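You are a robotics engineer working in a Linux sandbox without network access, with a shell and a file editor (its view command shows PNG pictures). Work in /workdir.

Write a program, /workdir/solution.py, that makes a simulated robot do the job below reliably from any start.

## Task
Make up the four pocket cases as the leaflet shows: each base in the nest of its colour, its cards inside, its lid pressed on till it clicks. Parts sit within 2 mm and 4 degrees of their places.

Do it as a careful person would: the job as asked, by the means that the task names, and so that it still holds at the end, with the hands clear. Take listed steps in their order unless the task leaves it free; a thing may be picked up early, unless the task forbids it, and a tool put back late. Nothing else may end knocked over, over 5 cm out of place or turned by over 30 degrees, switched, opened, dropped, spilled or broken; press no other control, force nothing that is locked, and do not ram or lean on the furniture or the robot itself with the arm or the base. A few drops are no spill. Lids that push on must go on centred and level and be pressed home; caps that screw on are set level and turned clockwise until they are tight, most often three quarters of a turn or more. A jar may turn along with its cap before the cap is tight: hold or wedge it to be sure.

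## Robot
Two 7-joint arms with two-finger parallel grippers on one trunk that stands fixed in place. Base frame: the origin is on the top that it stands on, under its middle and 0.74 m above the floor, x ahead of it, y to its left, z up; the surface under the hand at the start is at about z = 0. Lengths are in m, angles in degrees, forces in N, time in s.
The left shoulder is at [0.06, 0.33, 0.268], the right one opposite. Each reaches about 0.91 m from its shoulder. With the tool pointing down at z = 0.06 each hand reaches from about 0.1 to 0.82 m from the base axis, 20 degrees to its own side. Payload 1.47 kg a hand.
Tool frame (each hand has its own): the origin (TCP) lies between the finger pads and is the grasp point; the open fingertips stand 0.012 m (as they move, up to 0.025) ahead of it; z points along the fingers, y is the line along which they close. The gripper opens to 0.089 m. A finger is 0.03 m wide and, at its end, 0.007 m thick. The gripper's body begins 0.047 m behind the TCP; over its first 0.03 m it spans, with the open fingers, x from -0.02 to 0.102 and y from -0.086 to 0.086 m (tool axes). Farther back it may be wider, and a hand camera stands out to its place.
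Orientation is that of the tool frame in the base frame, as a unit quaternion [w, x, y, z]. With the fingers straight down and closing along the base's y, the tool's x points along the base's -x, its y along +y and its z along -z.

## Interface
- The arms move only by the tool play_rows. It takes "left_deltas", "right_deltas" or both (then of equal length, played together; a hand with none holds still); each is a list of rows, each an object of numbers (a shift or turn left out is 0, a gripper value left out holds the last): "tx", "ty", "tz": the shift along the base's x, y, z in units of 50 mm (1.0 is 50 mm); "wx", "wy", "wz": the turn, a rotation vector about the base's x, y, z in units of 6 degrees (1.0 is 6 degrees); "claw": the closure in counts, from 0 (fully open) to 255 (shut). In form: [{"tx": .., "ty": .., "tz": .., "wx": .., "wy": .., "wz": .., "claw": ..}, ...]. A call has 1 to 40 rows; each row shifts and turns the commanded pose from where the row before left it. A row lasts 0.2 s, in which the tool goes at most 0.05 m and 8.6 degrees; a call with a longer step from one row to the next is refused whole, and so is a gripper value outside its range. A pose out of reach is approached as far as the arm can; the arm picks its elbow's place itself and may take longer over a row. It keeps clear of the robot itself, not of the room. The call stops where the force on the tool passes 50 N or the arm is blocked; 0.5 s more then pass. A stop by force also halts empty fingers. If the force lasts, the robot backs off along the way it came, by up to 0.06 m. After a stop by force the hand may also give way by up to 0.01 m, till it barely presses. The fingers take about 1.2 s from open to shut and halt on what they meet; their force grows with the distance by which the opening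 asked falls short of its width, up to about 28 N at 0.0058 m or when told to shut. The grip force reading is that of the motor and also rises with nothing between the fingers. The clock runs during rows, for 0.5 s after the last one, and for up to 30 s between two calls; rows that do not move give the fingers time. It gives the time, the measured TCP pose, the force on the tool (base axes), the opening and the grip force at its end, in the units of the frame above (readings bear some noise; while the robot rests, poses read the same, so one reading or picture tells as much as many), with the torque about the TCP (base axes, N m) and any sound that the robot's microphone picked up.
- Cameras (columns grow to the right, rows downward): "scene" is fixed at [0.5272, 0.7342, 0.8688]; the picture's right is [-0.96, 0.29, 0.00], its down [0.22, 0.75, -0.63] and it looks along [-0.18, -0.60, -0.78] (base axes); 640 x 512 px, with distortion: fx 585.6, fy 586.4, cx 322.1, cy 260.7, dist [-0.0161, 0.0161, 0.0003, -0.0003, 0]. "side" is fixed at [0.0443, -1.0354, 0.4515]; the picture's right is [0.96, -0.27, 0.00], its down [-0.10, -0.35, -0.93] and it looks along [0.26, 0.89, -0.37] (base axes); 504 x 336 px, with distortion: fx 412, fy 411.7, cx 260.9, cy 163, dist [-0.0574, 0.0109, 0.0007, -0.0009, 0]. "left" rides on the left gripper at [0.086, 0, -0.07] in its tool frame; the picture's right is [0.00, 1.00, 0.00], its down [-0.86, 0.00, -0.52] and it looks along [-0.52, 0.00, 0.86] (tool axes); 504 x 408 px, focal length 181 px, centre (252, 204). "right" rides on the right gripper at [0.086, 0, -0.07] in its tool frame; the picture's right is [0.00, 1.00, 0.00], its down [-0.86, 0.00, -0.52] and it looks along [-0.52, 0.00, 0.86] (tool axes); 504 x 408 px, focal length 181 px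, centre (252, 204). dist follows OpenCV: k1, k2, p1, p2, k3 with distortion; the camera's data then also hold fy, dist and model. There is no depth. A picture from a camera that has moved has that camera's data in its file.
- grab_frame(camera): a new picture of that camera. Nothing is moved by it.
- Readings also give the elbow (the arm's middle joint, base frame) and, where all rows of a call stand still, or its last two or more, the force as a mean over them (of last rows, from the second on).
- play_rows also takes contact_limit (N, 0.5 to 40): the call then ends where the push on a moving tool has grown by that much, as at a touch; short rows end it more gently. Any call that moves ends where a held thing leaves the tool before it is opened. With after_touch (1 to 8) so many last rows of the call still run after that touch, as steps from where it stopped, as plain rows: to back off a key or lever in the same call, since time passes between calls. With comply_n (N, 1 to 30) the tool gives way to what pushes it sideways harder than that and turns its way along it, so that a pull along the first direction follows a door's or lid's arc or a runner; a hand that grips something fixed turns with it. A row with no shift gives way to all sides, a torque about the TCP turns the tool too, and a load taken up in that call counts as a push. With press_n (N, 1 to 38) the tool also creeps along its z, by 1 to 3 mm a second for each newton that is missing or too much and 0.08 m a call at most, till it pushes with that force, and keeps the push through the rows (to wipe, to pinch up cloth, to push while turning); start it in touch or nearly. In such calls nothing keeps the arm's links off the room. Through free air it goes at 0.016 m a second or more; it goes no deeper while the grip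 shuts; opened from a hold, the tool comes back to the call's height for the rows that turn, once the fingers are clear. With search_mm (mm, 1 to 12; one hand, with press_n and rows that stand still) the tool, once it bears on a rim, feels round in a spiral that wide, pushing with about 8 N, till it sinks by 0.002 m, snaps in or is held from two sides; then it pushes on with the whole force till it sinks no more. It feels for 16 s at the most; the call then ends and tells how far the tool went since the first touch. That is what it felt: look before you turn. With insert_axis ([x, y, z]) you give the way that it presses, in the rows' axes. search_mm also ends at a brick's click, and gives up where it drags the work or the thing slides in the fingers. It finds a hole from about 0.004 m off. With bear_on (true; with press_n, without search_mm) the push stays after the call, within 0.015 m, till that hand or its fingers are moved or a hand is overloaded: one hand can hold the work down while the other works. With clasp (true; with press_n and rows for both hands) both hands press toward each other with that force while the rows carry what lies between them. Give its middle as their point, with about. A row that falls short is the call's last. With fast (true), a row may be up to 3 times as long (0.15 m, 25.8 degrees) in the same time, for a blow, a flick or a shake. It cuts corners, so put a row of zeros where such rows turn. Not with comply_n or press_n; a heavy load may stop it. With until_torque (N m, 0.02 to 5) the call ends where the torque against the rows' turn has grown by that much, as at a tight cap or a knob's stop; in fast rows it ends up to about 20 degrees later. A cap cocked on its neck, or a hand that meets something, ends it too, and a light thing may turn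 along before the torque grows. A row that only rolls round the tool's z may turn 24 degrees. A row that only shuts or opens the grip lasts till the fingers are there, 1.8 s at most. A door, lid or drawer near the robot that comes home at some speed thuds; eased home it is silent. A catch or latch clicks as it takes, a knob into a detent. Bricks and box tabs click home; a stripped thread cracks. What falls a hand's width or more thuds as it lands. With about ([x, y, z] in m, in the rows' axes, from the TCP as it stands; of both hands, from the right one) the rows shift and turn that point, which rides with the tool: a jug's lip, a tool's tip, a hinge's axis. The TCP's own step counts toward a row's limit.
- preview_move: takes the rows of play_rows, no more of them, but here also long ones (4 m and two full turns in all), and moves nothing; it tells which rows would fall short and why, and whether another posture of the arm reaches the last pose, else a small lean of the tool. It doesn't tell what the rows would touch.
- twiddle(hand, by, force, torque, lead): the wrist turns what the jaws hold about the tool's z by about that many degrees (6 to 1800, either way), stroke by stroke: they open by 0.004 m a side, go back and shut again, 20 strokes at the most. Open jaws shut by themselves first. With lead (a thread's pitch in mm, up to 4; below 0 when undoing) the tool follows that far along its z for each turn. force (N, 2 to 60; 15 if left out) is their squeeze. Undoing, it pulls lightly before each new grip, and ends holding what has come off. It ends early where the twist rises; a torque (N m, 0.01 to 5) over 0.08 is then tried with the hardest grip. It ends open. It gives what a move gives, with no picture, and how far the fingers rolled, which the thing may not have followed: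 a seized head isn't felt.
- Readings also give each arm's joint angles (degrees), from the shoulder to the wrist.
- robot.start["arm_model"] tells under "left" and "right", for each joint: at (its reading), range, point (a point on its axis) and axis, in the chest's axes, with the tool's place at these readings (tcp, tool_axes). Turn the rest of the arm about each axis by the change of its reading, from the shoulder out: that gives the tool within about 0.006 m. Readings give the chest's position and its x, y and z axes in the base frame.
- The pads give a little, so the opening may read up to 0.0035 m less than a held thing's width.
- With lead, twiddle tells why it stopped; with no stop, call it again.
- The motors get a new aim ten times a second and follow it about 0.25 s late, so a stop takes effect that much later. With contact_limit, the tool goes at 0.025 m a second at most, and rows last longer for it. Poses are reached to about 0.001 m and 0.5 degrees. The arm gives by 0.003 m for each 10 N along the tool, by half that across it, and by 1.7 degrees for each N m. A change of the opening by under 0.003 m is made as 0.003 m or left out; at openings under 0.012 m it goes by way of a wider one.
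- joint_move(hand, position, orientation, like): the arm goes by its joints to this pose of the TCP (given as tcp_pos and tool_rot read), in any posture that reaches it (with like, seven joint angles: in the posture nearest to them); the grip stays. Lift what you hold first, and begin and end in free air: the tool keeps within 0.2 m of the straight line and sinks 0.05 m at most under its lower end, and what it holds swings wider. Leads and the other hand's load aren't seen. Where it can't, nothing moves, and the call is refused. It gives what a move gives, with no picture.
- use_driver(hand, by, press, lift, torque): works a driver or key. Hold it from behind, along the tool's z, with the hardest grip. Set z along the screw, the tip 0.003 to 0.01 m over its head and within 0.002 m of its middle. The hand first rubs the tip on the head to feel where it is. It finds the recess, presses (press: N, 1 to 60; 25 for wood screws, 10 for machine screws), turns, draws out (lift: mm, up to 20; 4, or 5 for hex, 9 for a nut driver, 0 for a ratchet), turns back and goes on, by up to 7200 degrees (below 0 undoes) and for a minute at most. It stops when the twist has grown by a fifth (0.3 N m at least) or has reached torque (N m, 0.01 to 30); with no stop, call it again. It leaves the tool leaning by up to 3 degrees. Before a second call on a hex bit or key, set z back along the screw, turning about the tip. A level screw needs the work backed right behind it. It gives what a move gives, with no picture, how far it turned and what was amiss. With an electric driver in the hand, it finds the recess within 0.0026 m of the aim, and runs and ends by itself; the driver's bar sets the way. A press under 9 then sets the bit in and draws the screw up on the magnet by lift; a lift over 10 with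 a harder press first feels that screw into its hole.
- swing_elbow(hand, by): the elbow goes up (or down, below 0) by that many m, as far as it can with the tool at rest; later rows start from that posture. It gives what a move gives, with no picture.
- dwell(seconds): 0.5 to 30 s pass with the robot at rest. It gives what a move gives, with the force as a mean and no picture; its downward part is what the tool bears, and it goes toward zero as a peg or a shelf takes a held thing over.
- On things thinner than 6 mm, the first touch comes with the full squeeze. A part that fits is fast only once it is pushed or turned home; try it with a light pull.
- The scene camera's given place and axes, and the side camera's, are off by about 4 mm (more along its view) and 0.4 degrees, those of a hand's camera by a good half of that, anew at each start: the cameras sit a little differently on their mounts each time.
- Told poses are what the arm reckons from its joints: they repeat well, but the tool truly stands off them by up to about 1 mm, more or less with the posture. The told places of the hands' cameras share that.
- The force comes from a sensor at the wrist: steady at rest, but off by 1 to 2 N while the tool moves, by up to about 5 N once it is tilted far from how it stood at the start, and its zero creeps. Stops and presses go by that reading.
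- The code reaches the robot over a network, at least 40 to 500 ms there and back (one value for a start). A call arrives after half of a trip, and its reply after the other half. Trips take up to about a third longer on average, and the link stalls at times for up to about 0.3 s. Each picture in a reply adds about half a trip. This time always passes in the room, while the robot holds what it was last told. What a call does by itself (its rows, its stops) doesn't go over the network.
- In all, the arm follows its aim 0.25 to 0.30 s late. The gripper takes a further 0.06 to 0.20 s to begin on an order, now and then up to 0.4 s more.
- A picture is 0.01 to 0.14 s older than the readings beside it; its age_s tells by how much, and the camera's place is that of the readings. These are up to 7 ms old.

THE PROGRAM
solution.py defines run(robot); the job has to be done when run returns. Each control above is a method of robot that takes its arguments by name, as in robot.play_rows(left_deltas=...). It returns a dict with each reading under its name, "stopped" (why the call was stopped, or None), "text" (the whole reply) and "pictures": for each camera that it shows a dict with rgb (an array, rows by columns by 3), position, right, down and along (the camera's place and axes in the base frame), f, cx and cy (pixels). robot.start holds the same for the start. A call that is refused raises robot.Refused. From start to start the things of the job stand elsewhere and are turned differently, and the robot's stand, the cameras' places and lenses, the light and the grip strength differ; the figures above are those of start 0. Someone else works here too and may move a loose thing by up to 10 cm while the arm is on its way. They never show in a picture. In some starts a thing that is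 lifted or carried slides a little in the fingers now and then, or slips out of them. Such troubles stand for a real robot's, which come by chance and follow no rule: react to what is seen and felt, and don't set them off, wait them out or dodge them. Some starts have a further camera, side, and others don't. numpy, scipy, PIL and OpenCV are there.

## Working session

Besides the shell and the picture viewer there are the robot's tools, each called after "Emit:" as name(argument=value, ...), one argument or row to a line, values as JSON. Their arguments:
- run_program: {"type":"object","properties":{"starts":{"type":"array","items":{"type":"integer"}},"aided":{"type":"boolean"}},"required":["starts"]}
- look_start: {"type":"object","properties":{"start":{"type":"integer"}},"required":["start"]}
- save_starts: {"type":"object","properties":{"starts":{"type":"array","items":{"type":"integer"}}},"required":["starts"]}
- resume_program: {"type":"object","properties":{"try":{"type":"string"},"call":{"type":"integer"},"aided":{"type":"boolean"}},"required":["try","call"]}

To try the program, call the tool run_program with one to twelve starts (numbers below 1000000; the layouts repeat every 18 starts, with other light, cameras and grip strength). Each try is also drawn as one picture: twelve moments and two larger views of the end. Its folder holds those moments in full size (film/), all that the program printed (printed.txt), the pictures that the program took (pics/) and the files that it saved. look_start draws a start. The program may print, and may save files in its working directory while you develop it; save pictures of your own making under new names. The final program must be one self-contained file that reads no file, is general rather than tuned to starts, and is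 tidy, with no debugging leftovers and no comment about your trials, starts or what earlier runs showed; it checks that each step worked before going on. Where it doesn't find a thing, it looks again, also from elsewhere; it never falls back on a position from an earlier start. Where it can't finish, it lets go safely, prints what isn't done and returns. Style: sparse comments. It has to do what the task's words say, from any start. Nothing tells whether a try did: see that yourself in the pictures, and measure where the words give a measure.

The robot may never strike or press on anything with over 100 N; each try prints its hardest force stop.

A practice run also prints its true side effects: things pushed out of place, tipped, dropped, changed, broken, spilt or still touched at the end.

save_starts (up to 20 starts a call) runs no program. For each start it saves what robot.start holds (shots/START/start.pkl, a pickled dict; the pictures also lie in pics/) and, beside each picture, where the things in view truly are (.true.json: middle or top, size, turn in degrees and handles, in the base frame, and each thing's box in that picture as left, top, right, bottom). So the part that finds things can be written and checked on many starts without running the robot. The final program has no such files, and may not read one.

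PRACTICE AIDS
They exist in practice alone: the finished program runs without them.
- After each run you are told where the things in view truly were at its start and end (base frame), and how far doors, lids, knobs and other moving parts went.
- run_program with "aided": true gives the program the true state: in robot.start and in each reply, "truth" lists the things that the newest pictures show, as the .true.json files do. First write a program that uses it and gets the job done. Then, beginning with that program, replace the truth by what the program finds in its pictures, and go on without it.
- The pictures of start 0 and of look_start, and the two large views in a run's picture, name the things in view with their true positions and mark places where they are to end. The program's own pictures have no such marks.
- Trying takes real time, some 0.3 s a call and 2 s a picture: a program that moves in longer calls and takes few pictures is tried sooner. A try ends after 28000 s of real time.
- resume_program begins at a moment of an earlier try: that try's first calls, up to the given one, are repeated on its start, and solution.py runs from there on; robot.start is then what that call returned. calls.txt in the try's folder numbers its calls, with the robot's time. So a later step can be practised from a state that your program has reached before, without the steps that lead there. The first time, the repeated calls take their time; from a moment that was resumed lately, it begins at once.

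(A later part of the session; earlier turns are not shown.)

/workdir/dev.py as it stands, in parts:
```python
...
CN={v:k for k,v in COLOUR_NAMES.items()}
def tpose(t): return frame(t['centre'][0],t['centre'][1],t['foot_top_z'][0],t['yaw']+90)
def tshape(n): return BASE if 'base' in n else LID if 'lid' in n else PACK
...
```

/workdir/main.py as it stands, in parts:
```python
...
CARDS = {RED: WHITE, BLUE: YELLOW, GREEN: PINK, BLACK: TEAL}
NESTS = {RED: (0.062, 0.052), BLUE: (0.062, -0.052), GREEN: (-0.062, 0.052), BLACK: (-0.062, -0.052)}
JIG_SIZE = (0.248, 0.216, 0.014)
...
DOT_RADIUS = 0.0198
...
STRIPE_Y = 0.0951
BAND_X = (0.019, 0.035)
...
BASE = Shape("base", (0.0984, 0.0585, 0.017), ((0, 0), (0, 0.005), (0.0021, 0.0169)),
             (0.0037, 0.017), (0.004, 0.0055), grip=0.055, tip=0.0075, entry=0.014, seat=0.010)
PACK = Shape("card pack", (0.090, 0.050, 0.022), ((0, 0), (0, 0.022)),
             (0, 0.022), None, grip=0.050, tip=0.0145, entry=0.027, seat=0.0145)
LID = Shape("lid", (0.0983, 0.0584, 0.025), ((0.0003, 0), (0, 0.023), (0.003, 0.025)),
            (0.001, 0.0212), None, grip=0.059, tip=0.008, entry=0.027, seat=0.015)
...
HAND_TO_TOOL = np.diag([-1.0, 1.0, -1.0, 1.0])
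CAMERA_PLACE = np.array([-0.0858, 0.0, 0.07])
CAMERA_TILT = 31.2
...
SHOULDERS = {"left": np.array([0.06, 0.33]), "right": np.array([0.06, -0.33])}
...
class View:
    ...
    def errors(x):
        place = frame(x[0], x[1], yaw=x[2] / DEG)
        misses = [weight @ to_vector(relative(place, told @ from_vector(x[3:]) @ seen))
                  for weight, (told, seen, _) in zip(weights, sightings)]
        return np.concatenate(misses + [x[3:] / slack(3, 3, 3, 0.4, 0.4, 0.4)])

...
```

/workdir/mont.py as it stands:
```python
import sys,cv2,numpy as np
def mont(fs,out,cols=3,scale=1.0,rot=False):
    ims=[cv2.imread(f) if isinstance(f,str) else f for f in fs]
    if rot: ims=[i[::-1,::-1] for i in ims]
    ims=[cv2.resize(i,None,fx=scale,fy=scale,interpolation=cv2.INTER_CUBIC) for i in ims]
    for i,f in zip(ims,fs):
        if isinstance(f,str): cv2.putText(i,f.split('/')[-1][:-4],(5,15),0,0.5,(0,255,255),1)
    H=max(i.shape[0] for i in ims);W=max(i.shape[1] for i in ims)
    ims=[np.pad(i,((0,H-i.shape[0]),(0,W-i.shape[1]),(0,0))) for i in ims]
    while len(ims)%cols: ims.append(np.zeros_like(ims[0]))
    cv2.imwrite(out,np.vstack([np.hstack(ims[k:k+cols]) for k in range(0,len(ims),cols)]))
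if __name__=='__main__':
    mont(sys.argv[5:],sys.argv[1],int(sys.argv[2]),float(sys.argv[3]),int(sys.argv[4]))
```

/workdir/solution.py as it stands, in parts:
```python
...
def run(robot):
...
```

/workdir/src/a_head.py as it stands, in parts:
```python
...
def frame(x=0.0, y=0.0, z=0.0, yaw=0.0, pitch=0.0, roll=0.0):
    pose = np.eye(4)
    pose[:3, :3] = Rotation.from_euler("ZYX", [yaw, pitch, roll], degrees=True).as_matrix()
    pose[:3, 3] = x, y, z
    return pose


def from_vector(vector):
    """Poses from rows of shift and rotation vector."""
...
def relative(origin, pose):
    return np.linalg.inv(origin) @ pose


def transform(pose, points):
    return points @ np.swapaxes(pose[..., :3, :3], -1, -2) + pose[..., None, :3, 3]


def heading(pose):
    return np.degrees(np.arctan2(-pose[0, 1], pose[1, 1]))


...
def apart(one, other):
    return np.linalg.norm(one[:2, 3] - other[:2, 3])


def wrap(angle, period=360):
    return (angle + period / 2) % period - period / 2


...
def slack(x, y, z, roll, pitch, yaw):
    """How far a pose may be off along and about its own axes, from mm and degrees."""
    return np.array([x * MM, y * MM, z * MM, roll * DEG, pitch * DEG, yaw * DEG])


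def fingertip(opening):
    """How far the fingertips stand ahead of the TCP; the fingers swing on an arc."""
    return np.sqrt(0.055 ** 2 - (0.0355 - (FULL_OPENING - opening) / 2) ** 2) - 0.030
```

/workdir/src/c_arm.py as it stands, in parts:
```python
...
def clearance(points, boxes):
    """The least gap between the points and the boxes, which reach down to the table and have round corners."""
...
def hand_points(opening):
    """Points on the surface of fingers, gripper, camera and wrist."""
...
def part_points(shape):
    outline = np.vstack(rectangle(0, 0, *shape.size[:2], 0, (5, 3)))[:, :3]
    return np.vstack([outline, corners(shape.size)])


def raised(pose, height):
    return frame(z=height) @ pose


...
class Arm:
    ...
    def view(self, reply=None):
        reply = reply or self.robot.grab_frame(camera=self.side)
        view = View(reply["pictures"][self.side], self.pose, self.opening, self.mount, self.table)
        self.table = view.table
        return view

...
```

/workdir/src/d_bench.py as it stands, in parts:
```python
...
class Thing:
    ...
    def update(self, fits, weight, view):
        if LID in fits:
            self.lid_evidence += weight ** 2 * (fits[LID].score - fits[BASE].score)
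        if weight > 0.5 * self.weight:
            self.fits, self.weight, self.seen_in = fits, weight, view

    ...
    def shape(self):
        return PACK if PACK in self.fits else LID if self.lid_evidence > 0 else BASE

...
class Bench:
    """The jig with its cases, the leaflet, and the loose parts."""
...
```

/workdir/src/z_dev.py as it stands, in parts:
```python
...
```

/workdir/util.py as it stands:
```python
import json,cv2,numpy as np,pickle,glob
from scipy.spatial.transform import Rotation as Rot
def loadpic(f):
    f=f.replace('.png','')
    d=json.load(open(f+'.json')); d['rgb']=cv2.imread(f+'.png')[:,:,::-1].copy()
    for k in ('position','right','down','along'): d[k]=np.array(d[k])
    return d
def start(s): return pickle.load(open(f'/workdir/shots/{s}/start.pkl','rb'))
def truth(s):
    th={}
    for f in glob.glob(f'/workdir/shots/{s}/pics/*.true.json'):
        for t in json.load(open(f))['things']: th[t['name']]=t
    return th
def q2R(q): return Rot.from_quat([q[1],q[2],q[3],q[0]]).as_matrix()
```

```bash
            except Trouble as trouble:
                print(f"{COLOUR_NAMES[colour]} {shape.name}: {trouble}")
                self.recover(self.active)

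    def perform(self):
        self.find_bench()
        for arm in self.arms:
            self.calibrate(arm)
        self.search(self.bench.all_found, self.bench.jig[:2, 3])
        say("things", [(COLOUR_NAMES[t.colour], t.shape.name[0], round(t.weight, 1)) for t in self.bench.things])  #D
        for stage, shape in enumerate((BASE, PACK, LID)):
            waiting = [case for case, parts in self.bench.cases.items() if len(parts) == stage]

            def remoteness(case):
                thing = self.bench.find(shape, CARDS[case] if shape is PACK else case)
                return np.linalg.norm(thing.pose[:2, 3] - self.active.shoulder) if thing else np.inf

            while waiting:
                case = min(waiting, key=remoteness)
                waiting.remove(case)
                self.add(shape, case)
        self.park(self.active)


def run(robot):
    robot = Logged(robot)  #D
    job = Job(robot)
    try:
        job.perform()
    except Trouble as trouble:
        print(f"Stopped: {trouble}")
    finally: robot.save()  #D
    for case, name in ((case, COLOUR_NAMES[case]) for case in NESTS):
        missing = [shape.name for shape in (BASE, PACK, LID) if not job.bench or shape not in job.bench.cases[case]]
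        print(f"The {name} case " + (f"still lacks its {', '.join(missing)}." if missing else "is made up."))
E
python3 - <<'E'
import re
p='/workdir/src/a_head.py'; s=open(p).read()
s=s.replace("from scipy.spatial.transform","from scipy.spatial import ConvexHull\nfrom scipy.spatial.transform")
s=s.replace('''"right": np.array([0.06, -0.33])}
''','''"right": np.array([0.06, -0.33])}
SHOULDER_HEIGHT = 0.268
WRIST = 0.247
STRIDE, TURN_STRIDE = 0.045, 8
LOOK_HEIGHT = 0.045
''')
open(p,'w').write(s)
E
cat > src/z_dev.py <<'E'

import pickle, time, os
LOG = []
CLOCK = [0.0, time.time()]
def say(*a): print("[%d %.0f]" % (len(LOG), CLOCK[0]), *a)
def brief(T, k=1):
    e = Rotation.from_matrix(T[:3, :3]).as_euler("ZYX", degrees=True)
    f = "%.4f %.4f %.4f" if k == 1 else "%.1f %.1f %.1f"
    return "(" + f % tuple(T[:3, 3] * k) + " | %.1f %.1f %.1f)" % tuple(e)
class Logged:
    def __init__(s, r):
        s.r = r; s.start = r.start; s.Refused = r.Refused; LOG.clear(); CLOCK[1] = time.time()
    def __getattr__(s, n):
        def call(**k):
            try: o = getattr(s.r, n)(**k)
            except s.r.Refused as e:
                LOG.append((n, k, str(e))); raise
            LOG.append((n, k, o)); CLOCK[0] = o.get("time_s", CLOCK[0])
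            return o
        return call
    def save(s):
        say("real time %.0f cpu %.0f" % (time.time() - CLOCK[1], time.process_time()))
        if not hasattr(s.r, "offline"): pickle.dump((dict(s.start), LOG), open("log.pkl", "wb"))
E
cat > build.py <<'E'
import sys,glob,re
def build(debug):
    s=''.join(open(f).read()+('\n' if i else '\n') for i,f in enumerate(sorted(glob.glob('/workdir/src/[a-y]_*.py')))).rstrip()+'\n'
    if debug: return s+open('/workdir/src/z_dev.py').read()
    return ''.join(l for l in s.splitlines(True) if not l.rstrip().endswith('#D'))
if __name__=='__main__': open('/workdir/solution.py','w').write(build(len(sys.argv)<2 or sys.argv[1]!='final'))
E
python3 - <<'E'
p='/workdir/dev.py'; s=open(p).read()
s=s.replace("""src=''.join(open(f).read() for f in sorted(glob.glob('/workdir/src/[a-e]_*.py')))
open('/workdir/main.py','w').write(src)
""","""from build import build
_s=build(True)
if not os.path.exists('/workdir/main.py') or open('/workdir/main.py').read()!=_s: open('/workdir/main.py','w').write(_s)
import main
""")
open(p,'w').write(s)
import pickle
L=pickle.load(open('/workdir/runs/006_start12/log.pkl','rb'))
print({k:(v if k!='text' else v[:100]) for k,v in L[3][0].items() if k!='truth'})
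print({k:(v if k!='rgb' else (v.shape,v.dtype)) for k,v in L[3][2].items()})
for d,h,p in L: print(h,d[h+'_opening'],d[h+'_tcp_pos'][2],d.get('heard'),end=' | ')
E
```

```text
{'stopped': None, 'text': 'time_s: 28.5\nleft_tcp_pos: [0.2897, 0.4348, 0.0782]\nleft_tool_rot: [0.001, 0.789, -0.615, -0.001]\nle', 'time_s': 28.5, 'left_tcp_pos': [0.2897, 0.4348, 0.0782], 'left_tool_rot': [0.001, 0.789, -0.615, -0.001], 'left_ft_force': [-0.1, 0.0, 0.0], 'left_moment': [-0.01, -0.02, -0.01], 'left_opening': 0.0548, 'left_grasp_force': 27.2, 'left_joint angles': [-6.3, -29.6, -22.5, 170.4, -17.6, 38.8, -88.1], 'left_elbow': [-0.0439, 0.3389, 0.5472], 'right_tcp_pos': [0.4465, -0.1206, 0.2829], 'right_tool_rot': [0.0, 0.0, 1.0, 0.0], 'right_ft_force': [-0.4, 0.2, 0.1], 'right_moment': [-0.03, -0.06, 0.0], 'right_opening': 0.0888, 'right_grasp_force': 0.1, 'right_joint angles': [42.4, -7.6, -13.2, 115.9, -1.8, 71.5, -150.1], 'right_elbow': [0.0768, -0.331, 0.5651], "left joints allow a turn about the tool's z of": [120.0, -310.0], 'chest position': [-0.0, -0.0003, 0.268], 'chest axes': [[1.0, 0.0, 0.0], [0.0, 1.0, 0.0], [0.0, 0.0, 1.0]]}
{'position': array([0.3113, 0.351 , 0.1482]), 'right': array([-0.97  , -0.2431,  0.0029]), 'down': array([-0.2066,  0.8306,  0.5172]), 'along': array([-0.1282,  0.501 , -0.8559]), 'f': 180.9, 'cx': 252.0, 'cy': 204.0, 'age_s': 0.045, 'rgb': ((408, 504, 3), dtype('uint8'))}
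left 0.0752 0.0705 None | left 0.0752 0.0281 None | left 0.0548 0.028 None | left 0.0548 0.0782 None | left 0.0548 0.0831 None | left 0.0548 0.0457 None | left 0.0548 0.0374 None | left 0.0716 0.0899 None | left 0.0748 0.0709 None | left 0.0748 0.0381 None | left 0.05 0.0383 None | left 0.05 0.0874 None | left 0.05 0.093 None | left 0.05 0.069 None | left 0.05 0.0528 None | left 0.0724 0.0902 None | left 0.0752 0.0705 None | left 0.0752 0.0291 None | left 0.0592 0.0292 None | left 0.0592 0.0796 None | left 0.0592 0.084 None | left 0.0592 0.065 None | left 0.0592 0.0451 None | left 0.0592 0.0451 None | left 0.0592 0.0443 None | left 0.0592 0.0384 None | left 0.0724 0.0806 None | 
```

```bash
cd /workdir; python3 - <<'E'
from util import *
st=start(0)
for h in ('left','right'):
    m=st['arm_model'][h]; print(h, type(m), str(m)[:900])
print([k for k in st if 'allow' in k])
import pickle,collections,re
P=pickle.load(open('/workdir/runs/007_start6/prev.pkl','rb'))
for p in P:
    if 'joint' in p[-1] and p[-2]==0: print(p[4:9],p[-1][20:200])
E
```

```text
left <class 'dict'> {'at': [24.09, 5.98, 14.02, 103.64, -1.58, 70.54, -141.27], 'range': [[-175.0, 175.0], [-116.0, 118.0], [-175.0, 175.0], [-3.0, 181.0], [-175.0, 175.0], [-95.0, 178.0], [-175.0, 175.0]], 'point': [[0.06, 0.33, 0.0], [0.06, 0.33, 0.0], [0.0879, 0.3175, 0.2914], [0.1289, 0.2853, 0.2861], [0.403, 0.0696, 0.2452], [0.403, 0.0696, 0.2452], [0.4625, 0.0222, 0.1483]], 'axis': [[0.0, 0.0, -1.0], [0.4081, 0.9129, 0.0], [-0.0951, 0.0425, -0.9946], [0.6159, 0.7874, -0.0252], [-0.7376, 0.5876, 0.3327], [0.6233, 0.782, 0.0007], [-0.0008, -0.0003, 1.0]], 'slides': [False, False, False, False, False, False, False], 'tcp': [0.4626, 0.0223, -0.0015], 'tool_axes': [[-1.0, -0.003, -0.0008], [-0.003, 1.0, 0.0003], [0.0008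, 0.0003, -1.0]]}
right <class 'dict'> {'at': [-56.66, -12.73, 40.39, 113.78, 8.64, 76.23, 161.12], 'range': [[-175.0, 175.0], [-116.0, 118.0], [-175.0, 175.0], [-3.0, 181.0], [-175.0, 175.0], [-95.0, 178.0], [-175.0, 175.0]], 'point': [[0.06, -0.33, 0.0], [0.06, -0.33, 0.0], [0.0245, -0.2761, 0.2858], [0.0744, -0.29, 0.2946], [0.4098, -0.3935, 0.287], [0.4098, -0.3935, 0.287], [0.4816, -0.4179, 0.1898]], 'axis': [[0.0, 0.0, 1.0], [0.8354, 0.5497, 0.0], [-0.1211, 0.1841, 0.9754], [0.2889, 0.9467, -0.1428], [0.9179, -0.3162, -0.2397], [0.3265, 0.9452, 0.0032], [-0.0006, 0.0036, -1.0]], 'slides': [False, False, False, False, False, False, False], 'tcp': [0.4815, -0.4174, 0.04], 'tool_axes': [[-1.0, 0.003, 0.0007], [0.003, 1.0, 0.0036], [-0.0006, 0.0036, -1.0]]}
[]
('left', np.float64(0.14), -79, 182, 0)  short: row 5, 6 (row 5: joint 2, 4 at its end (1 is at the shoulder); short by 0.007 m and 0.0 degrees; another posture of the arm reaches the last pose)
('left', np.float64(0.147), -55, 187, 0)  short: row 6 (row 6: joint 2, 4 at its end (1 is at the shoulder); short by 0.061 m and 0.0 degrees; another posture of the arm reaches the last pose)
('left', np.float64(0.147), 61, 65, 0)  short: row 6 (row 6: joint 2, 4 at its end (1 is at the shoulder); short by 0.061 m and 0.0 degrees; another posture of the arm reaches the last pose)
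('left', np.float64(0.147), 61, 245, 0)  short: row 6 (row 6: joint 2, 4 at its end (1 is at the shoulder); short by 0.061 m and 0.0 degrees; another posture of the arm reaches the last pose)
('left', np.float64(0.128), 67, 145, 0)  short: row 5, 6 (row 5: joint 2, 4 at its end (1 is at the shoulder); short by 0.018 m and 0.0 degrees; another posture of the arm reaches the last pose)
('left', np.float64(0.128), 67, 325, 0)  short: row 5, 6 (row 5: joint 4, 7 at its end (1 is at the shoulder); short by 0.037 m and 0.0 degrees; no clear posture reaches the last pose from here; it does with the tool tur
('left', np.float64(0.142), 35, 65, 0)  short: row 5, 6 (row 5: joint 2, 4 at its end (1 is at the shoulder); short by 0.005 m and 0.0 degrees; no clear posture reaches the last pose from here; it does with the tool tur
('left', np.float64(0.142), 35, 245, 0)  short: row 5, 6 (row 5: joint 2, 4 at its end (1 is at the shoulder); short by 0.006 m and 0.0 degrees; no clear posture reaches the last pose from here; it does with the tool tur
('left', np.float64(0.155), 4, 127, 0)  short: row 6 (row 6: joint 2, 4 at its end (1 is at the shoulder); short by 0.048 m and 0.0 degrees; another posture of the arm reaches the last pose)
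('left', np.float64(0.155), 4, 307, 0)  short: row 6 (row 6: joint 4, 7 at its end (1 is at the shoulder); short by 0.05 m and 0.0 degrees; another posture of the arm reaches the last pose)
('left', np.float64(0.135), 108, 341, 0)  short: row 5, 6 (row 5: joint 4, 7 at its end (1 is at the shoulder); short by 0.042 m and 0.0 degrees; no clear posture reaches the last pose from here; it does with the tool tur
('left', np.float64(0.135), 108, 161, 0)  short: row 5, 6 (row 5: joint 2, 4 at its end (1 is at the shoulder); short by 0.012 m and 0.0 degrees; another posture of the arm reaches the last pose)
('left', np.float64(0.163), -15, 174, 0)  short: row 6 (row 6: joint 2, 4 at its end (1 is at the shoulder); short by 0.031 m and 0.0 degrees; another posture of the arm reaches the last pose)
('left', np.float64(0.168), -69, 88, 0)  short: row 6 (row 6: joint 2, 4 at its end (1 is at the shoulder); short by 0.023 m and 0.0 degrees; another posture of the arm reaches the last pose)
('left', np.float64(0.168), -69, 268, 0)  short: row 6 (row 6: joint 2, 4 at its end (1 is at the shoulder); short by 0.023 m and 0.0 degrees; another posture of the arm reaches the last pose)
('left', np.float64(0.151), -33, 294, 0)  short: row 6 (row 6: joint 2, 4 at its end (1 is at the shoulder); short by 0.051 m and 0.0 degrees; another posture of the arm reaches the last pose)
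('left', np.float64(0.151), -33, 114, 0)  short: row 6 (row 6: joint 2, 4 at its end (1 is at the shoulder); short by 0.051 m and 0.0 degrees; another posture of the arm reaches the last pose)
('left', np.float64(0.135), 18, 318, 0)  short: row 5, 6 (row 5: joint 4, 7 at its end (1 is at the shoulder); short by 0.024 m and 0.0 degrees; another posture of the arm reaches the last pose)
('left', np.float64(0.135), 18, 138, 0)  short: row 5, 6 (row 5: joint 2, 4 at its end (1 is at the shoulder); short by 0.012 m and 0.0 degrees; another posture of the arm reaches the last pose)
('left', np.float64(0.171), -53, 142, 0)  short: row 6 (row 6: joint 2, 4 at its end (1 is at the shoulder); short by 0.011 m and 0.0 degrees; another posture of the arm reaches the last pose)
('left', np.float64(0.171), -53, 322, 0)  short: row 6 (row 6: joint 4, 7 at its end (1 is at the shoulder); short by 0.05 m and 0.0 degrees; another posture of the arm reaches the last pose)
('left', np.float64(0.161), -34, 46, 0)  short: row 6 (row 6: joint 2, 4 at its end (1 is at the shoulder); short by 0.034 m and 0.0 degrees; another posture of the arm reaches the last pose)
('left', np.float64(0.161), -34, 226, 0)  short: row 6 (row 6: joint 2, 4 at its end (1 is at the shoulder); short by 0.038 m and 0.0 degrees; another posture of the arm reaches the last pose)
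('right', np.float64(0.174), -10, 38, 0) l short: row 6 (row 6: joint 4, 7 at its end (1 is at the shoulder); short by 0.05 m and 0.0 degrees; another posture of the arm reaches the last pose)
('right', np.float64(0.153), 62, 242, 0) l short: row 6 (row 6: joint 2, 4 at its end (1 is at the shoulder); short by 0.048 m and 0.0 degrees; another posture of the arm reaches the last pose)
('right', np.float64(0.153), 62, 62, 0) l short: row 6 (row 6: joint 2, 4 at its end (1 is at the shoulder); short by 0.051 m and 0.0 degrees; another posture of the arm reaches the last pose)
('right', np.float64(0.167), -32, 78, 0) l short: row 6 (row 6: joint 2, 4 at its end (1 is at the shoulder); short by 0.029 m and 0.0 degrees; another posture of the arm reaches the last pose)
('right', np.float64(0.126), 87, 100, 0) l short: row 5, 6 (row 5: joint 2, 4 at its end (1 is at the shoulder); short by 0.02 m and 0.0 degrees; no clear posture reaches the last pose from here; it does with the tool tur
('right', np.float64(0.126), 87, 280, 0) l short: row 5, 6 (row 5: joint 2, 4 at its end (1 is at the shoulder); short by 0.018 m and 0.0 degrees; no clear posture reaches the last pose from here; it does with the tool tu
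('right', np.float64(0.135), -63, 104, 0) l short: row 5, 6 (row 5: joint 2, 4 at its end (1 is at the shoulder); short by 0.012 m and 0.0 degrees; no clear posture reaches the last pose from here; it does with the tool tu
('right', np.float64(0.167), 52, 300, 0) l short: row 6 (row 6: joint 4 at its end (1 is at the shoulder); short by 0.024 m and 0.0 degrees; another posture of the arm reaches the last pose)
('right', np.float64(0.167), 52, 120, 0) l short: row 6 (row 6: joint 2, 4 at its end (1 is at the shoulder); short by 0.029 m and 0.0 degrees; another posture of the arm reaches the last pose)
('right', np.float64(0.167), -3, 320, 0) l short: row 6 (row 6: joint 2, 4 at its end (1 is at the shoulder); short by 0.023 m and 0.0 degrees; another posture of the arm reaches the last pose)
('right', np.float64(0.167), -3, 140, 0) l short: row 6 (row 6: joint 2, 4 at its end (1 is at the shoulder); short by 0.027 m and 0.0 degrees; another posture of the arm reaches the last pose)
('right', np.float64(0.15), -14, 128, 0) l short: row 6 (row 6: joint 2, 4 at its end (1 is at the shoulder); short by 0.058 m and 0.0 degrees; another posture of the arm reaches the last pose)
('right', np.float64(0.15), -14, 308, 0) l short: row 6 (row 6: joint 2, 4 at its end (1 is at the shoulder); short by 0.051 m and 0.0 degrees; another posture of the arm reaches the last pose)
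('right', np.float64(0.144), 72, 206, 0) l short: row 6 (row 6: joint 2, 4 at its end (1 is at the shoulder); short by 0.061 m and 0.0 degrees; another posture of the arm reaches the last pose)
('right', np.float64(0.144), 72, 26, 0) l short: row 5, 6 (row 5: joint 4, 7 at its end (1 is at the shoulder); short by 0.033 m and 0.0 degrees; no clear posture reaches the last pose from here; it does with the tool tu
('right', np.float64(0.14), 2, 61, 0) l short: row 5, 6 (row 5: joint 2, 4 at its end (1 is at the shoulder); short by 0.008 m and 0.0 degrees; no clear posture reaches the last pose from here; it does with the tool tu
('right', np.float64(0.14), 2, 241, 0) l short: row 5, 6 (row 5: joint 2, 4 at its end (1 is at the shoulder); short by 0.005 m and 0.0 degrees; no clear posture reaches the last pose from here; it does with the tool tu
('right', np.float64(0.158), -57, 171, 0) l short: row 6 (row 6: joint 2, 4 at its end (1 is at the shoulder); short by 0.041 m and 0.0 degrees; another posture of the arm reaches the last pose)
('right', np.float64(0.119), 72, 300, 0) l short: row 5, 6 (row 5: joint 2, 4 at its end (1 is at the shoulder); short by 0.024 m and 0.0 degrees; no clear posture reaches the last pose from here)
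('right', np.float64(0.119), 72, 120, 0) l short: row 5, 6 (row 5: joint 2, 4 at its end (1 is at the shoulder); short by 0.026 m and 0.0 degrees; no clear posture reaches the last pose from here)
('right', np.float64(0.16), 54, 248, 0) l short: row 6 (row 6: joint 2, 4 at its end (1 is at the shoulder); short by 0.031 m and 0.0 degrees; another posture of the arm reaches the last pose)
('right', np.float64(0.16), 54, 68, 0) l short: row 6 (row 6: joint 2, 4 at its end (1 is at the shoulder); short by 0.041 m and 0.0 degrees; another posture of the arm reaches the last pose)
('right', np.float64(0.154), 75, 148, 0) l short: row 6 (row 6: joint 2, 4 at its end (1 is at the shoulder); short by 0.051 m and 0.0 degrees; another posture of the arm reaches the last pose)
('right', np.float64(0.154), 75, 328, 0) l short: row 6 (row 6: joint 2, 4 at its end (1 is at the shoulder); short by 0.048 m and 0.0 degrees; another posture of the arm reaches the last pose)
('right', np.float64(0.145), -73, 29, 0) l short: row 5, 6 (row 5: joint 4, 7 at its end (1 is at the shoulder); short by 0.029 m and 0.0 degrees; no clear posture reaches the last pose from here; it does with the tool tu
('right', np.float64(0.145), -73, 209, 0) l short: row 6 (row 6: joint 2, 4 at its end (1 is at the shoulder); short by 0.061 m and 0.0 degrees; another posture of the arm reaches the last pose)
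```

```bash
cd /workdir; cat > mock.py <<'E'
"""A rough offline stand-in for the robot, to shake out logic errors."""
from dev import *
WORLDS=pickle.load(open('/workdir/worlds.pkl','rb'))
RGB={RED:(150,18,18),BLUE:(20,45,140),GREEN:(25,100,45),BLACK:(18,18,18),WHITE:(205,205,200),YELLOW:(205,180,40),PINK:(205,130,160),TEAL:(50,165,160)}
def quad(x0,x1,y0,y1,z): return np.array([(x0,y0,z),(x1,y0,z),(x1,y1,z),(x0,y1,z)],float)
def boxfaces(l,w,z0,z1,col,l1=None,w1=None):
    a=quad(-l/2,l/2,-w/2,w/2,z0); b=quad(-(l1 or l)/2,(l1 or l)/2,-(w1 or w)/2,(w1 or w)/2,z1)
    return [(np.array([a[i],a[(i+1)%4],b[(i+1)%4],b[i]]),np.array(col)*(.62+.08*(i%2))) for i in range(4)]+[(b,np.array(col))]
def faces(shape,c):
    col=np.array(RGB[c],float); l,w,h=shape.size
    if shape is PACK: return boxfaces(l,w,0,h,col)+[(quad(*BAND_X,-w/2,w/2,h),(170,125,60))]
    if shape is LID: return boxfaces(l,w,0,.023,col)[:4]+boxfaces(l,w,.023,h,col*1.3,l-.006,w-.006)[:4]+[(quad(-l/2+.003,l/2-.003,-w/2+.003,w/2-.003,h),col)]
    inner=[(f[::-1],k*.8) for f,k in boxfaces(l-.0074,w-.0074,.0045,h,col)[:4]]
    rim=boxfaces(l-.0042,w-.0042,h,h,col*1.2,l-.0074,w-.0074)[:4]
    return [(quad(-l/2+.002,l/2-.002,-w/2+.002,w/2-.002,.0045),col*.9)]+inner+boxfaces(l,w,0,.005,col)[:4]+boxfaces(l,w,.005,h,col,l-.0042,w-.0042)[:4]+rim
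class Refused(Exception): pass
class Mock:
    Refused=Refused; offline=True
    def __init__(s,n,seed=0):
        w=WORLDS[n%36]; s.w=w; s.rng=np.random.default_rng(seed); s.t=0; s.cost=0; s.hits=0
        s.parts=[dict(name=k,shape=tshape(k),c=CN[k.split()[0]],T=tpose(t),hand=None) for k,t in w['th'].items() if k!='leaflet']
        s.T={h:T.copy() for h,T in w['hands'].items()}; s.op={h:.0888 for h in s.T}; s.mount={h:s.rng.normal(size=6)*slack(2,2,2,.25,.25,.25) for h in s.T}
        s.tw={h:180+(1 if h=='left' else -1)*w['joints'][h][6] for h in s.T}; s.tw={h:s.twist(h,s.T[h],s.tw[h]) for h in s.T}
        s.bench=Bench(w['jig'],w['leaf']); s.hook=None
        s.start=s.reply(); s.start['pictures']={h:s.render(h) for h in s.T}
    def twist(s,h,T,was):
        wr=T[:2,3]+WRIST*T[:2,2]-SHOULDERS[h]; t=heading(T)-np.degrees(np.arctan2(wr[1],wr[0])); return was+wrap(t-was)
    def ok(s,h,T,tw,was):
        wr=T[:3,3]+WRIST*T[:3,2]-np.r_[SHOULDERS[h],.268]
        o='left' if h=='right' else 'right'
        return np.linalg.norm(wr)<.705 and np.linalg.norm(wr[:2])>.155 and (abs(tw-180)<168 or abs(tw-180)<=abs(was-180)+1) and clearance(transform(T,hand_points(.07)),ROBOT_BOXES)>.003 and np.linalg.norm(T[:2,3]-s.T[o][:2,3])>.17
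    def reply(s,**k):
        d=dict(stopped=None,text='',time_s=s.t,pictures={}); d.update(k)
        for h,T in s.T.items():
            d[h+'_tcp_pos']=(T[:3,3]).round(4).tolist(); d[h+'_tool_rot']=np.roll(Rotation.from_matrix((T@HAND_TO_TOOL)[:3,:3]).as_quat(),1).round(3).tolist()
            d[h+'_opening']=s.op[h]; d[h+'_joint angles']=[0,0,0,0,0,0,round((s.tw[h]-180)*(1 if h=='left' else -1),1)]; d[h+'_ft_force']=[0,0,0]
        return d
    def step(s,T,r):
        T=T.copy(); T[:3,3]+=np.array([r.get(k,0) for k in('tx','ty','tz')])*.05
        T[:3,:3]=Rotation.from_rotvec(np.array([r.get(k,0) for k in('wx','wy','wz')])*6,degrees=True).as_matrix()@T[:3,:3]; return T
    def preview_move(s,left_deltas=None,right_deltas=None):
        h='left' if left_deltas else 'right'; rows=left_deltas or right_deltas; T=s.T[h]; tw=s.tw[h]; s.cost+=.7
        assert len(rows)<=40
        for i,r in enumerate(rows):
            T=s.step(T,r); was=tw; tw=s.twist(h,T,tw)
            if not s.ok(h,T,tw,was): return dict(text=f'would fall short row {i}/{len(rows)}')
        return dict(text='every row is in reach')
    def rest(s,p):
        J=s.w['jig']; R=relative(J,p['T']); z=0
        if clearance(transform(p['T'],part_points(p['shape']))*(1,1,0),[Box(J,JIG_SIZE)])<0:
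            z=.014
            for x,y in NESTS.values():
                if abs(R[0,3]-x)<.0012 and abs(R[1,3]-y)<.0012 and abs(wrap(heading(R),180))<1.5: z=.01
        for q in s.parts:
            if q is not p and not q['hand'] and clearance(transform(p['T'],part_points(p['shape']))*(1,1,0),[Box(q['T'],q['shape'].size)])<0.0 or (q is not p and apart(q['T'],p['T'])<.01):
                top=q['T'][2,3]+q['shape'].size[2]
                if apart(q['T'],p['T'])<(.001 if p['shape'] is PACK else .0022) and p['shape'] is not BASE: top=.0145 if p['shape'] is PACK else .016
                z=max(z,top)
        return z
    def play_rows(s,left_deltas=None,right_deltas=None,contact_limit=None,**kw):
        h='left' if left_deltas else 'right'; rows=left_deltas or right_deltas; s.cost+=1.2+.05*len(rows); s.t+=.5
        assert 1<=len(rows)<=40
        for r in rows:
            assert np.linalg.norm([r.get(k,0) for k in('tx','ty','tz')])<=1 and np.linalg.norm([r.get(k,0) for k in('wx','wy','wz')])*6<=8.6,r
        for r in rows:
            s.t+=.2
            held=next((p for p in s.parts if p['hand']==h),None)
            if 'claw' in r:
                want=.0888*(1-r['claw']/255)
                if held and want>s.op[h]:
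                    z=s.rest(held); 
                    if held['T'][2,3]-z>.003: print('MOCK drop',held['name'])
                    held['hand']=None; held['T']=frame(*held['T'][:2,3],z,heading(held['T'])); held=None
                elif want<s.op[h] and not held:
                    for p in s.parts:
                        R=relative(s.T[h],p['T'])
                        if abs(R[1,3])<.02 and apart(s.T[h],p['T'])<.065 and s.T[h][2,3]-.025<p['T'][2,3]+p['shape'].size[2] and want<p['shape'].grip<s.op[h] and abs(wrap(heading(s.T[h])-heading(p['T']),180))<25:
                            p['T']=frame(*(p['T'][:3,3]-R[1,3]*s.T[h][:3,1]),heading(p['T'])+wrap(heading(s.T[h])-heading(p['T']),180)); p['hand']=h; p['rel']=relative(s.T[h],p['T']); held=p
                s.op[h]=held['shape'].grip if held else want
            T=s.step(s.T[h],r); tw=s.twist(h,T,s.tw[h])
            if not s.ok(h,T,tw,s.tw[h]): print('MOCK fell short',h,brief(T)); return s.reply(stopped='short')
            s.T[h]=T; s.tw[h]=tw
            if s.hook: 
                o=s.hook(s,h,held)
                if o: return s.reply(stopped=o)
            pts=transform(T,hand_points(s.op[h]))
            boxes=[Box(p['T'],p['shape'].size) for p in s.parts if p is not held]+s.bench.leaflet+[s.bench.wall,Box(s.w['jig'],JIG_SIZE),Box(frame(),(4,4,0))]
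            if clearance(pts,boxes)<-.0005:
                if contact_limit and not held:
                    while clearance(transform(s.T[h],hand_points(s.op[h])),boxes)<0: s.T[h]=raised(s.T[h],.0005)
                    return s.reply(stopped='force changed')
                s.hits+=1; print('MOCK hand hits',h,brief(T),[i for i,b in enumerate(boxes) if clearance(pts,[b])<0])
            if held:
                held['T']=T@held['rel']; sink=s.rest(held)-held['T'][2,3]
                if sink>.0004:
                    if not contact_limit: s.hits+=1; print('MOCK load hits',held['name'],brief(held['T'])); continue
                    s.T[h]=raised(T,sink); held['T']=s.T[h]@held['rel']
                    snap=contact_limit>10 and held['shape'] is LID and abs(held['T'][2,3]-.016)<.001
                    held['snap']=held.get('snap') or snap
                    return s.reply(stopped='force changed',**({'heard':'snap'} if snap else {}))
        return s.reply()
    def grab_frame(s,camera): s.cost+=2; return dict(pictures={camera:s.render(camera)})
    def render(s,h):
        told=s.T[h]@frame(*CAMERA_PLACE,pitch=-CAMERA_TILT)@frame(yaw=90,roll=180); C=told@from_vector(s.mount[h]); Ci=np.linalg.inv(C); K=3
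        im=np.full((408*K,504*K,3),(110,105,85),np.uint8)
        def draw(P,col,cull=True):
            Q=transform(Ci,P)
            if cull and np.cross(Q[1]-Q[0],Q[2]-Q[1])@Q[0]>0: return
            out=[]
            for a,b in zip(Q,np.roll(Q,-1,0)):
                if a[2]>.01: out.append(a)
                if (a[2]>.01)!=(b[2]>.01): out.append(a+(b-a)*(.01-a[2])/(b[2]-a[2]))
            if len(out)<3: return
            Q=np.array(out); u=(Q[:,:2]/Q[:,2:]*181+(252,204))*K-.5
            cv2.fillConvexPoly(im,np.round(u*16).astype(np.int32),tuple(float(min(v,255)) for v in col),cv2.LINE_8,4)
        J=s.w['jig']
        draw(transform(J,quad(-.75,.405,-1.,1.,0)),(100,75,57))
        for f,c in boxfaces(.248,.216,0,.014,(170,160,125)): draw(transform(J,f),c)
        a=np.linspace(0,6.283,40)[:-1]
        for c,(x,y) in NESTS.items():
            draw(transform(J,quad(x-.0503,x+.0503,y-.0303,y+.0303,.014)),(150,141,110))
            draw(transform(J,np.c_[x+DOT_RADIUS*np.cos(a),y+DOT_RADIUS*np.sin(a),0*a+.01]),RGB[c]); y=np.sign(y)*STRIPE_Y
            draw(transform(J,quad(x-.04,x+.04,y-.006,y+.006,.014)),RGB[c])
        objs=[(s.w['leaf']@frame(pitch=30),[(np.array([(0,.21,0),(0,-.21,0),(0,-.21,.306),(0,.21,.306)]),(200,200,195))],0)]
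        objs+=[(frame(*p),boxfaces(.075,.075,0,.3,(230,230,225)),0) for p in SHOULDERS.values()]+[(frame(),boxfaces(.08,.08,0,.11,(30,30,32)),0)]
        objs+=[(p['T'],faces(p['shape'],p['c']),(1 if p['T'][2,3]>.012 else 0)+(p['shape'] is LID and p['T'][2,3]>.012)+3*bool(p['hand'])) for p in s.parts]
        for T,F,_ in sorted(objs,key=lambda o:(o[2],-np.linalg.norm(o[0][:3,3]-C[:3,3]))):
            for f,c in F: draw(transform(T,f),c)
        for sd in(-1,1):
            for f,c in boxfaces(.03,.007,0,.05,(15,15,15)): draw(transform(s.T[h]@frame(0,sd*(s.op[h]/2+.0035),-fingertip(s.op[h])),f),c)
        im=cv2.GaussianBlur(cv2.resize(im,(504,408),interpolation=cv2.INTER_AREA).astype('f4'),(0,0),.6)
        im=np.clip(im+s.rng.normal(size=im.shape)*1.5,0,255).astype('u1')
        return dict(rgb=im,position=told[:3,3],right=told[:3,0],down=told[:3,1],along=told[:3,2],f=181.,cx=252.,cy=204.)
    def verdict(s):
        bad=[]
        for p in s.parts:
            case=p['c'] if p['c'] in NESTS else next(k for k,v in CARDS.items() if v==p['c'])
            R=relative(s.w['jig']@frame(*NESTS[case],p['shape'].seat),p['T'])
            if np.linalg.norm(R[:3,3])>.002 or abs(wrap(heading(R),360 if p['shape'] is PACK else 180))>4 or (p['shape'] is LID and not p.get('snap')): bad.append(p['name'])
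        return bad
if __name__=='__main__':
    import io,contextlib,traceback
    quiet=len(sys.argv)>2
    for n in map(int,sys.argv[1:]):
        m=Mock(n); t=time.time(); buf=io.StringIO()
        with contextlib.redirect_stdout(buf if quiet else sys.stdout):
            try: run(m)
            except Exception: traceback.print_exc(file=sys.stdout)
        if quiet:
            open(f'/tmp/mock{n}.txt','w').write(buf.getvalue())
            for l in [l for l in buf.getvalue().splitlines() if not l.startswith('[') and 'made up' not in l][:8]: print('   ',l[:170])
        print('layout',n,'bad',m.verdict(),'hits',m.hits,'calls',len(LOG),'est %.0fs'%m.cost,'robot %.0fs'%m.t,'cpu %.0fs'%(time.time()-t),'looks',buf.getvalue().count('lookout'),'relocs',buf.getvalue().count('==')-12,flush=True)
E
OMP_NUM_THREADS=1 timeout 500 python3 mock.py 0 2>&1 | head -70
```

```text
[4 5] calib left 0.96 (0.3572 -0.0502 0.0000 | 0.0 0.0 0.0) [ 0.  -0.7  1.2  0.1 -0.  -0. ]
[7 9] calib left 0.97 (0.3579 -0.0503 0.0000 | 0.0 0.0 0.0) [ 0.  -0.2  1.5  0.1 -0.1 -0. ]
[10 12] calib left 0.97 (0.3579 -0.0503 0.0000 | 0.0 0.0 0.0) [-0.1 -0.3  1.6  0.1 -0.  -0. ]
[14 23] calib right 0.97 (0.3605 -0.0506 0.0000 | -0.0 0.0 0.0) [ 0.   1.  -1.6 -0.3 -0.1 -0. ]
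[17 26] calib right 0.97 (0.3580 -0.0503 0.0000 | 0.0 0.0 0.0) [ 2.1  1.9 -1.1 -0.3 -0.  -0.1]
[20 30] calib right 0.96 (0.3579 -0.0503 0.0000 | 0.0 0.0 0.0) [ 2.1  2.  -1.1 -0.3 -0.  -0.1]
[23 31] lookout right [5.0e+01 2.8e-01 2.4e-01 2.7e+02] 9
[26 34] lookout right [7.50e+01 2.80e-01 2.40e-01 3.15e+02] 10
[30 41] lookout left [2.5e+01 2.8e-01 2.4e-01 2.7e+02] 11
[34 44] lookout right [-7.50e+01  2.80e-01  2.40e-01  3.15e+02] 12
[34 44] things [('blue', 'l', np.float64(1.6)), ('green', 'l', np.float64(2.4)), ('black', 'b', np.float64(1.9)), ('black', 'l', np.float64(1.4)), ('yellow', 'c', np.float64(1.7)), ('teal', 'c', np.float64(2.1)), ('red', 'b', np.float64(2.7)), ('green', 'b', np.float64(2.7)), ('pink', 'c', np.float64(2.0)), ('blue', 'b', np.float64(1.1)), ('white', 'c', np.float64(2.5)), ('red', 'l', np.float64(0.7))]
[34 44] == base red
[35 44] plan right (0.1461 -0.1607 0.0001 | -33.8 -0.0 -0.0) grip (0.0000 0.0000 0.0293 | 0.0 0.0 0.0) 0.075 turn 0 ev -9.57 w 2.7 [6.3050e+01 1.9000e-01 2.6311e+02]
[38 48] plan right (0.1461 -0.1607 0.0001 | -33.8 -0.0 -0.0) grip (0.0000 0.0000 0.0293 | 0.0 0.0 0.0) 0.075 turn 0 ev -9.57 w 2.7 [6.3050e+01 1.9000e-01 2.6311e+02]
[41 49] plan right (0.1461 -0.1607 0.0001 | -33.8 -0.0 -0.0) grip (0.0000 0.0000 0.0293 | 0.0 0.0 0.0) 0.075 turn 0 ev -9.57 w 2.7 [6.3050e+01 1.9000e-01 2.6311e+02]
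[44 50] plan right (0.1461 -0.1607 0.0001 | -33.8 -0.0 -0.0) grip (0.0000 0.0000 0.0293 | 0.0 0.0 0.0) 0.075 turn 0 ev -9.57 w 2.7 [6.3050e+01 1.9000e-01 2.6311e+02]
[47 51] plan right (0.1461 -0.1607 0.0001 | -33.8 -0.0 -0.0) grip (0.0000 0.0000 0.0293 | 0.0 0.0 0.0) 0.075 turn 0 ev -9.57 w 2.7 [6.3050e+01 1.9000e-01 2.6311e+02]
[50 52] plan right (0.1461 -0.1607 0.0001 | -33.8 -0.0 -0.0) grip (0.0000 0.0000 0.0293 | 0.0 0.0 0.0) 0.075 turn 0 ev -9.57 w 2.7 [6.3050e+01 1.9000e-01 2.6311e+02]
[53 53] plan right (0.1461 -0.1607 0.0001 | -33.8 -0.0 -0.0) grip (0.0000 0.0000 0.0293 | 0.0 0.0 0.0) 0.075 turn 0 ev -9.57 w 2.7 [6.3050e+01 1.9000e-01 2.6311e+02]
red base: it couldn't be approached
[56 54] == base red
[57 54] plan right (0.1461 -0.1607 0.0001 | -33.8 -0.0 -0.0) grip (0.0000 0.0000 0.0293 | 0.0 0.0 0.0) 0.075 turn 0 ev -9.57 w 2.7 [6.3050e+01 1.9000e-01 2.6311e+02]
[60 55] plan right (0.1461 -0.1607 0.0001 | -33.8 -0.0 -0.0) grip (0.0000 0.0000 0.0293 | 0.0 0.0 0.0) 0.075 turn 0 ev -9.57 w 2.7 [6.3050e+01 1.9000e-01 2.6311e+02]
[63 56] plan right (0.1461 -0.1607 0.0001 | -33.8 -0.0 -0.0) grip (0.0000 0.0000 0.0293 | 0.0 0.0 0.0) 0.075 turn 0 ev -9.57 w 2.7 [6.3050e+01 1.9000e-01 2.6311e+02]
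[66 56] plan right (0.1461 -0.1607 0.0001 | -33.8 -0.0 -0.0) grip (0.0000 0.0000 0.0293 | 0.0 0.0 0.0) 0.075 turn 0 ev -9.57 w 2.7 [6.3050e+01 1.9000e-01 2.6311e+02]
[69 57] plan right (0.1461 -0.1607 0.0001 | -33.8 -0.0 -0.0) grip (0.0000 0.0000 0.0293 | 0.0 0.0 0.0) 0.075 turn 0 ev -9.57 w 2.7 [6.3050e+01 1.9000e-01 2.6311e+02]
[72 58] plan right (0.1461 -0.1607 0.0001 | -33.8 -0.0 -0.0) grip (0.0000 0.0000 0.0293 | 0.0 0.0 0.0) 0.075 turn 0 ev -9.57 w 2.7 [6.3050e+01 1.9000e-01 2.6311e+02]
[75 59] plan right (0.1461 -0.1607 0.0001 | -33.8 -0.0 -0.0) grip (0.0000 0.0000 0.0293 | 0.0 0.0 0.0) 0.075 turn 0 ev -9.57 w 2.7 [6.3050e+01 1.9000e-01 2.6311e+02]
red base: it couldn't be approached
[78 60] == base red
[79 60] plan right (0.1461 -0.1607 0.0001 | -33.8 -0.0 -0.0) grip (0.0000 0.0000 0.0293 | 0.0 0.0 0.0) 0.075 turn 0 ev -9.57 w 2.7 [6.3050e+01 1.9000e-01 2.6311e+02]
[82 61] plan right (0.1461 -0.1607 0.0001 | -33.8 -0.0 -0.0) grip (0.0000 0.0000 0.0293 | 0.0 0.0 0.0) 0.075 turn 0 ev -9.57 w 2.7 [6.3050e+01 1.9000e-01 2.6311e+02]
[85 62] plan right (0.1461 -0.1607 0.0001 | -33.8 -0.0 -0.0) grip (0.0000 0.0000 0.0293 | 0.0 0.0 0.0) 0.075 turn 0 ev -9.57 w 2.7 [6.3050e+01 1.9000e-01 2.6311e+02]
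[88 63] plan right (0.1461 -0.1607 0.0001 | -33.8 -0.0 -0.0) grip (0.0000 0.0000 0.0293 | 0.0 0.0 0.0) 0.075 turn 0 ev -9.57 w 2.7 [6.3050e+01 1.9000e-01 2.6311e+02]
[91 64] plan right (0.1461 -0.1607 0.0001 | -33.8 -0.0 -0.0) grip (0.0000 0.0000 0.0293 | 0.0 0.0 0.0) 0.075 turn 0 ev -9.57 w 2.7 [6.3050e+01 1.9000e-01 2.6311e+02]
[94 65] plan right (0.1461 -0.1607 0.0001 | -33.8 -0.0 -0.0) grip (0.0000 0.0000 0.0293 | 0.0 0.0 0.0) 0.075 turn 0 ev -9.57 w 2.7 [6.3050e+01 1.9000e-01 2.6311e+02]
[97 65] plan right (0.1461 -0.1607 0.0001 | -33.8 -0.0 -0.0) grip (0.0000 0.0000 0.0293 | 0.0 0.0 0.0) 0.075 turn 0 ev -9.57 w 2.7 [6.3050e+01 1.9000e-01 2.6311e+02]
red base: it couldn't be approached
[100 66] == base red
[101 66] plan right (0.1461 -0.1607 0.0001 | -33.8 -0.0 -0.0) grip (0.0000 0.0000 0.0293 | 0.0 0.0 0.0) 0.075 turn 0 ev -9.57 w 2.7 [6.3050e+01 1.9000e-01 2.6311e+02]
[104 67] plan right (0.1461 -0.1607 0.0001 | -33.8 -0.0 -0.0) grip (0.0000 0.0000 0.0293 | 0.0 0.0 0.0) 0.075 turn 0 ev -9.57 w 2.7 [6.3050e+01 1.9000e-01 2.6311e+02]
[107 68] plan right (0.1461 -0.1607 0.0001 | -33.8 -0.0 -0.0) grip (0.0000 0.0000 0.0293 | 0.0 0.0 0.0) 0.075 turn 0 ev -9.57 w 2.7 [6.3050e+01 1.9000e-01 2.6311e+02]
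[110 69] plan right (0.1461 -0.1607 0.0001 | -33.8 -0.0 -0.0) grip (0.0000 0.0000 0.0293 | 0.0 0.0 0.0) 0.075 turn 0 ev -9.57 w 2.7 [6.3050e+01 1.9000e-01 2.6311e+02]
[113 70] plan right (0.1461 -0.1607 0.0001 | -33.8 -0.0 -0.0) grip (0.0000 0.0000 0.0293 | 0.0 0.0 0.0) 0.075 turn 0 ev -9.57 w 2.7 [6.3050e+01 1.9000e-01 2.6311e+02]
[116 71] plan right (0.1461 -0.1607 0.0001 | -33.8 -0.0 -0.0) grip (0.0000 0.0000 0.0293 | 0.0 0.0 0.0) 0.075 turn 0 ev -9.57 w 2.7 [6.3050e+01 1.9000e-01 2.6311e+02]
[119 72] plan right (0.1461 -0.1607 0.0001 | -33.8 -0.0 -0.0) grip (0.0000 0.0000 0.0293 | 0.0 0.0 0.0) 0.075 turn 0 ev -9.57 w 2.7 [6.3050e+01 1.9000e-01 2.6311e+02]
red base: it couldn't be approached
[122 73] == base red
[123 73] plan right (0.1461 -0.1607 0.0001 | -33.8 -0.0 -0.0) grip (0.0000 0.0000 0.0293 | 0.0 0.0 0.0) 0.075 turn 0 ev -9.57 w 2.7 [6.3050e+01 1.9000e-01 2.6311e+02]
[126 74] plan right (0.1461 -0.1607 0.0001 | -33.8 -0.0 -0.0) grip (0.0000 0.0000 0.0293 | 0.0 0.0 0.0) 0.075 turn 0 ev -9.57 w 2.7 [6.3050e+01 1.9000e-01 2.6311e+02]
[129 74] plan right (0.1461 -0.1607 0.0001 | -33.8 -0.0 -0.0) grip (0.0000 0.0000 0.0293 | 0.0 0.0 0.0) 0.075 turn 0 ev -9.57 w 2.7 [6.3050e+01 1.9000e-01 2.6311e+02]
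[132 75] plan right (0.1461 -0.1607 0.0001 | -33.8 -0.0 -0.0) grip (0.0000 0.0000 0.0293 | 0.0 0.0 0.0) 0.075 turn 0 ev -9.57 w 2.7 [6.3050e+01 1.9000e-01 2.6311e+02]
[135 76] plan right (0.1461 -0.1607 0.0001 | -33.8 -0.0 -0.0) grip (0.0000 0.0000 0.0293 | 0.0 0.0 0.0) 0.075 turn 0 ev -9.57 w 2.7 [6.3050e+01 1.9000e-01 2.6311e+02]
[138 77] plan right (0.1461 -0.1607 0.0001 | -33.8 -0.0 -0.0) grip (0.0000 0.0000 0.0293 | 0.0 0.0 0.0) 0.075 turn 0 ev -9.57 w 2.7 [6.3050e+01 1.9000e-01 2.6311e+02]
[141 78] plan right (0.1461 -0.1607 0.0001 | -33.8 -0.0 -0.0) grip (0.0000 0.0000 0.0293 | 0.0 0.0 0.0) 0.075 turn 0 ev -9.57 w 2.7 [6.3050e+01 1.9000e-01 2.6311e+02]
red base: it couldn't be approached
[144 79] == base red
[145 79] plan right (0.1461 -0.1607 0.0001 | -33.8 -0.0 -0.0) grip (0.0000 0.0000 0.0293 | 0.0 0.0 0.0) 0.075 turn 0 ev -9.57 w 2.7 [6.3050e+01 1.9000e-01 2.6311e+02]
[148 80] plan right (0.1461 -0.1607 0.0001 | -33.8 -0.0 -0.0) grip (0.0000 0.0000 0.0293 | 0.0 0.0 0.0) 0.075 turn 0 ev -9.57 w 2.7 [6.3050e+01 1.9000e-01 2.6311e+02]
[151 81] plan right (0.1461 -0.1607 0.0001 | -33.8 -0.0 -0.0) grip (0.0000 0.0000 0.0293 | 0.0 0.0 0.0) 0.075 turn 0 ev -9.57 w 2.7 [6.3050e+01 1.9000e-01 2.6311e+02]
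[154 82] plan right (0.1461 -0.1607 0.0001 | -33.8 -0.0 -0.0) grip (0.0000 0.0000 0.0293 | 0.0 0.0 0.0) 0.075 turn 0 ev -9.57 w 2.7 [6.3050e+01 1.9000e-01 2.6311e+02]
[157 83] plan right (0.1461 -0.1607 0.0001 | -33.8 -0.0 -0.0) grip (0.0000 0.0000 0.0293 | 0.0 0.0 0.0) 0.075 turn 0 ev -9.57 w 2.7 [6.3050e+01 1.9000e-01 2.6311e+02]
[160 83] plan right (0.1461 -0.1607 0.0001 | -33.8 -0.0 -0.0) grip (0.0000 0.0000 0.0293 | 0.0 0.0 0.0) 0.075 turn 0 ev -9.57 w 2.7 [6.3050e+01 1.9000e-01 2.6311e+02]
[163 84] plan right (0.1461 -0.1607 0.0001 | -33.8 -0.0 -0.0) grip (0.0000 0.0000 0.0293 | 0.0 0.0 0.0) 0.075 turn 0 ev -9.57 w 2.7 [6.3050e+01 1.9000e-01 2.6311e+02]
red base: it couldn't be approached
[166 85] == base red
[167 85] plan right (0.1461 -0.1607 0.0001 | -33.8 -0.0 -0.0) grip (0.0000 0.0000 0.0293 | 0.0 0.0 0.0) 0.075 turn 0 ev -9.57 w 2.7 [6.3050e+01 1.9000e-01 2.6311e+02]
[170 86] plan right (0.1461 -0.1607 0.0001 | -33.8 -0.0 -0.0) grip (0.0000 0.0000 0.0293 | 0.0 0.0 0.0) 0.075 turn 0 ev -9.57 w 2.7 [6.3050e+01 1.9000e-01 2.6311e+02]
[173 87] plan right (0.1461 -0.1607 0.0001 | -33.8 -0.0 -0.0) grip (0.0000 0.0000 0.0293 | 0.0 0.0 0.0) 0.075 turn 0 ev -9.57 w 2.7 [6.3050e+01 1.9000e-01 2.6311e+02]
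[176 88] plan right (0.1461 -0.1607 0.0001 | -33.8 -0.0 -0.0) grip (0.0000 0.0000 0.0293 | 0.0 0.0 0.0) 0.075 turn 0 ev -9.57 w 2.7 [6.3050e+01 1.9000e-01 2.6311e+02]
```

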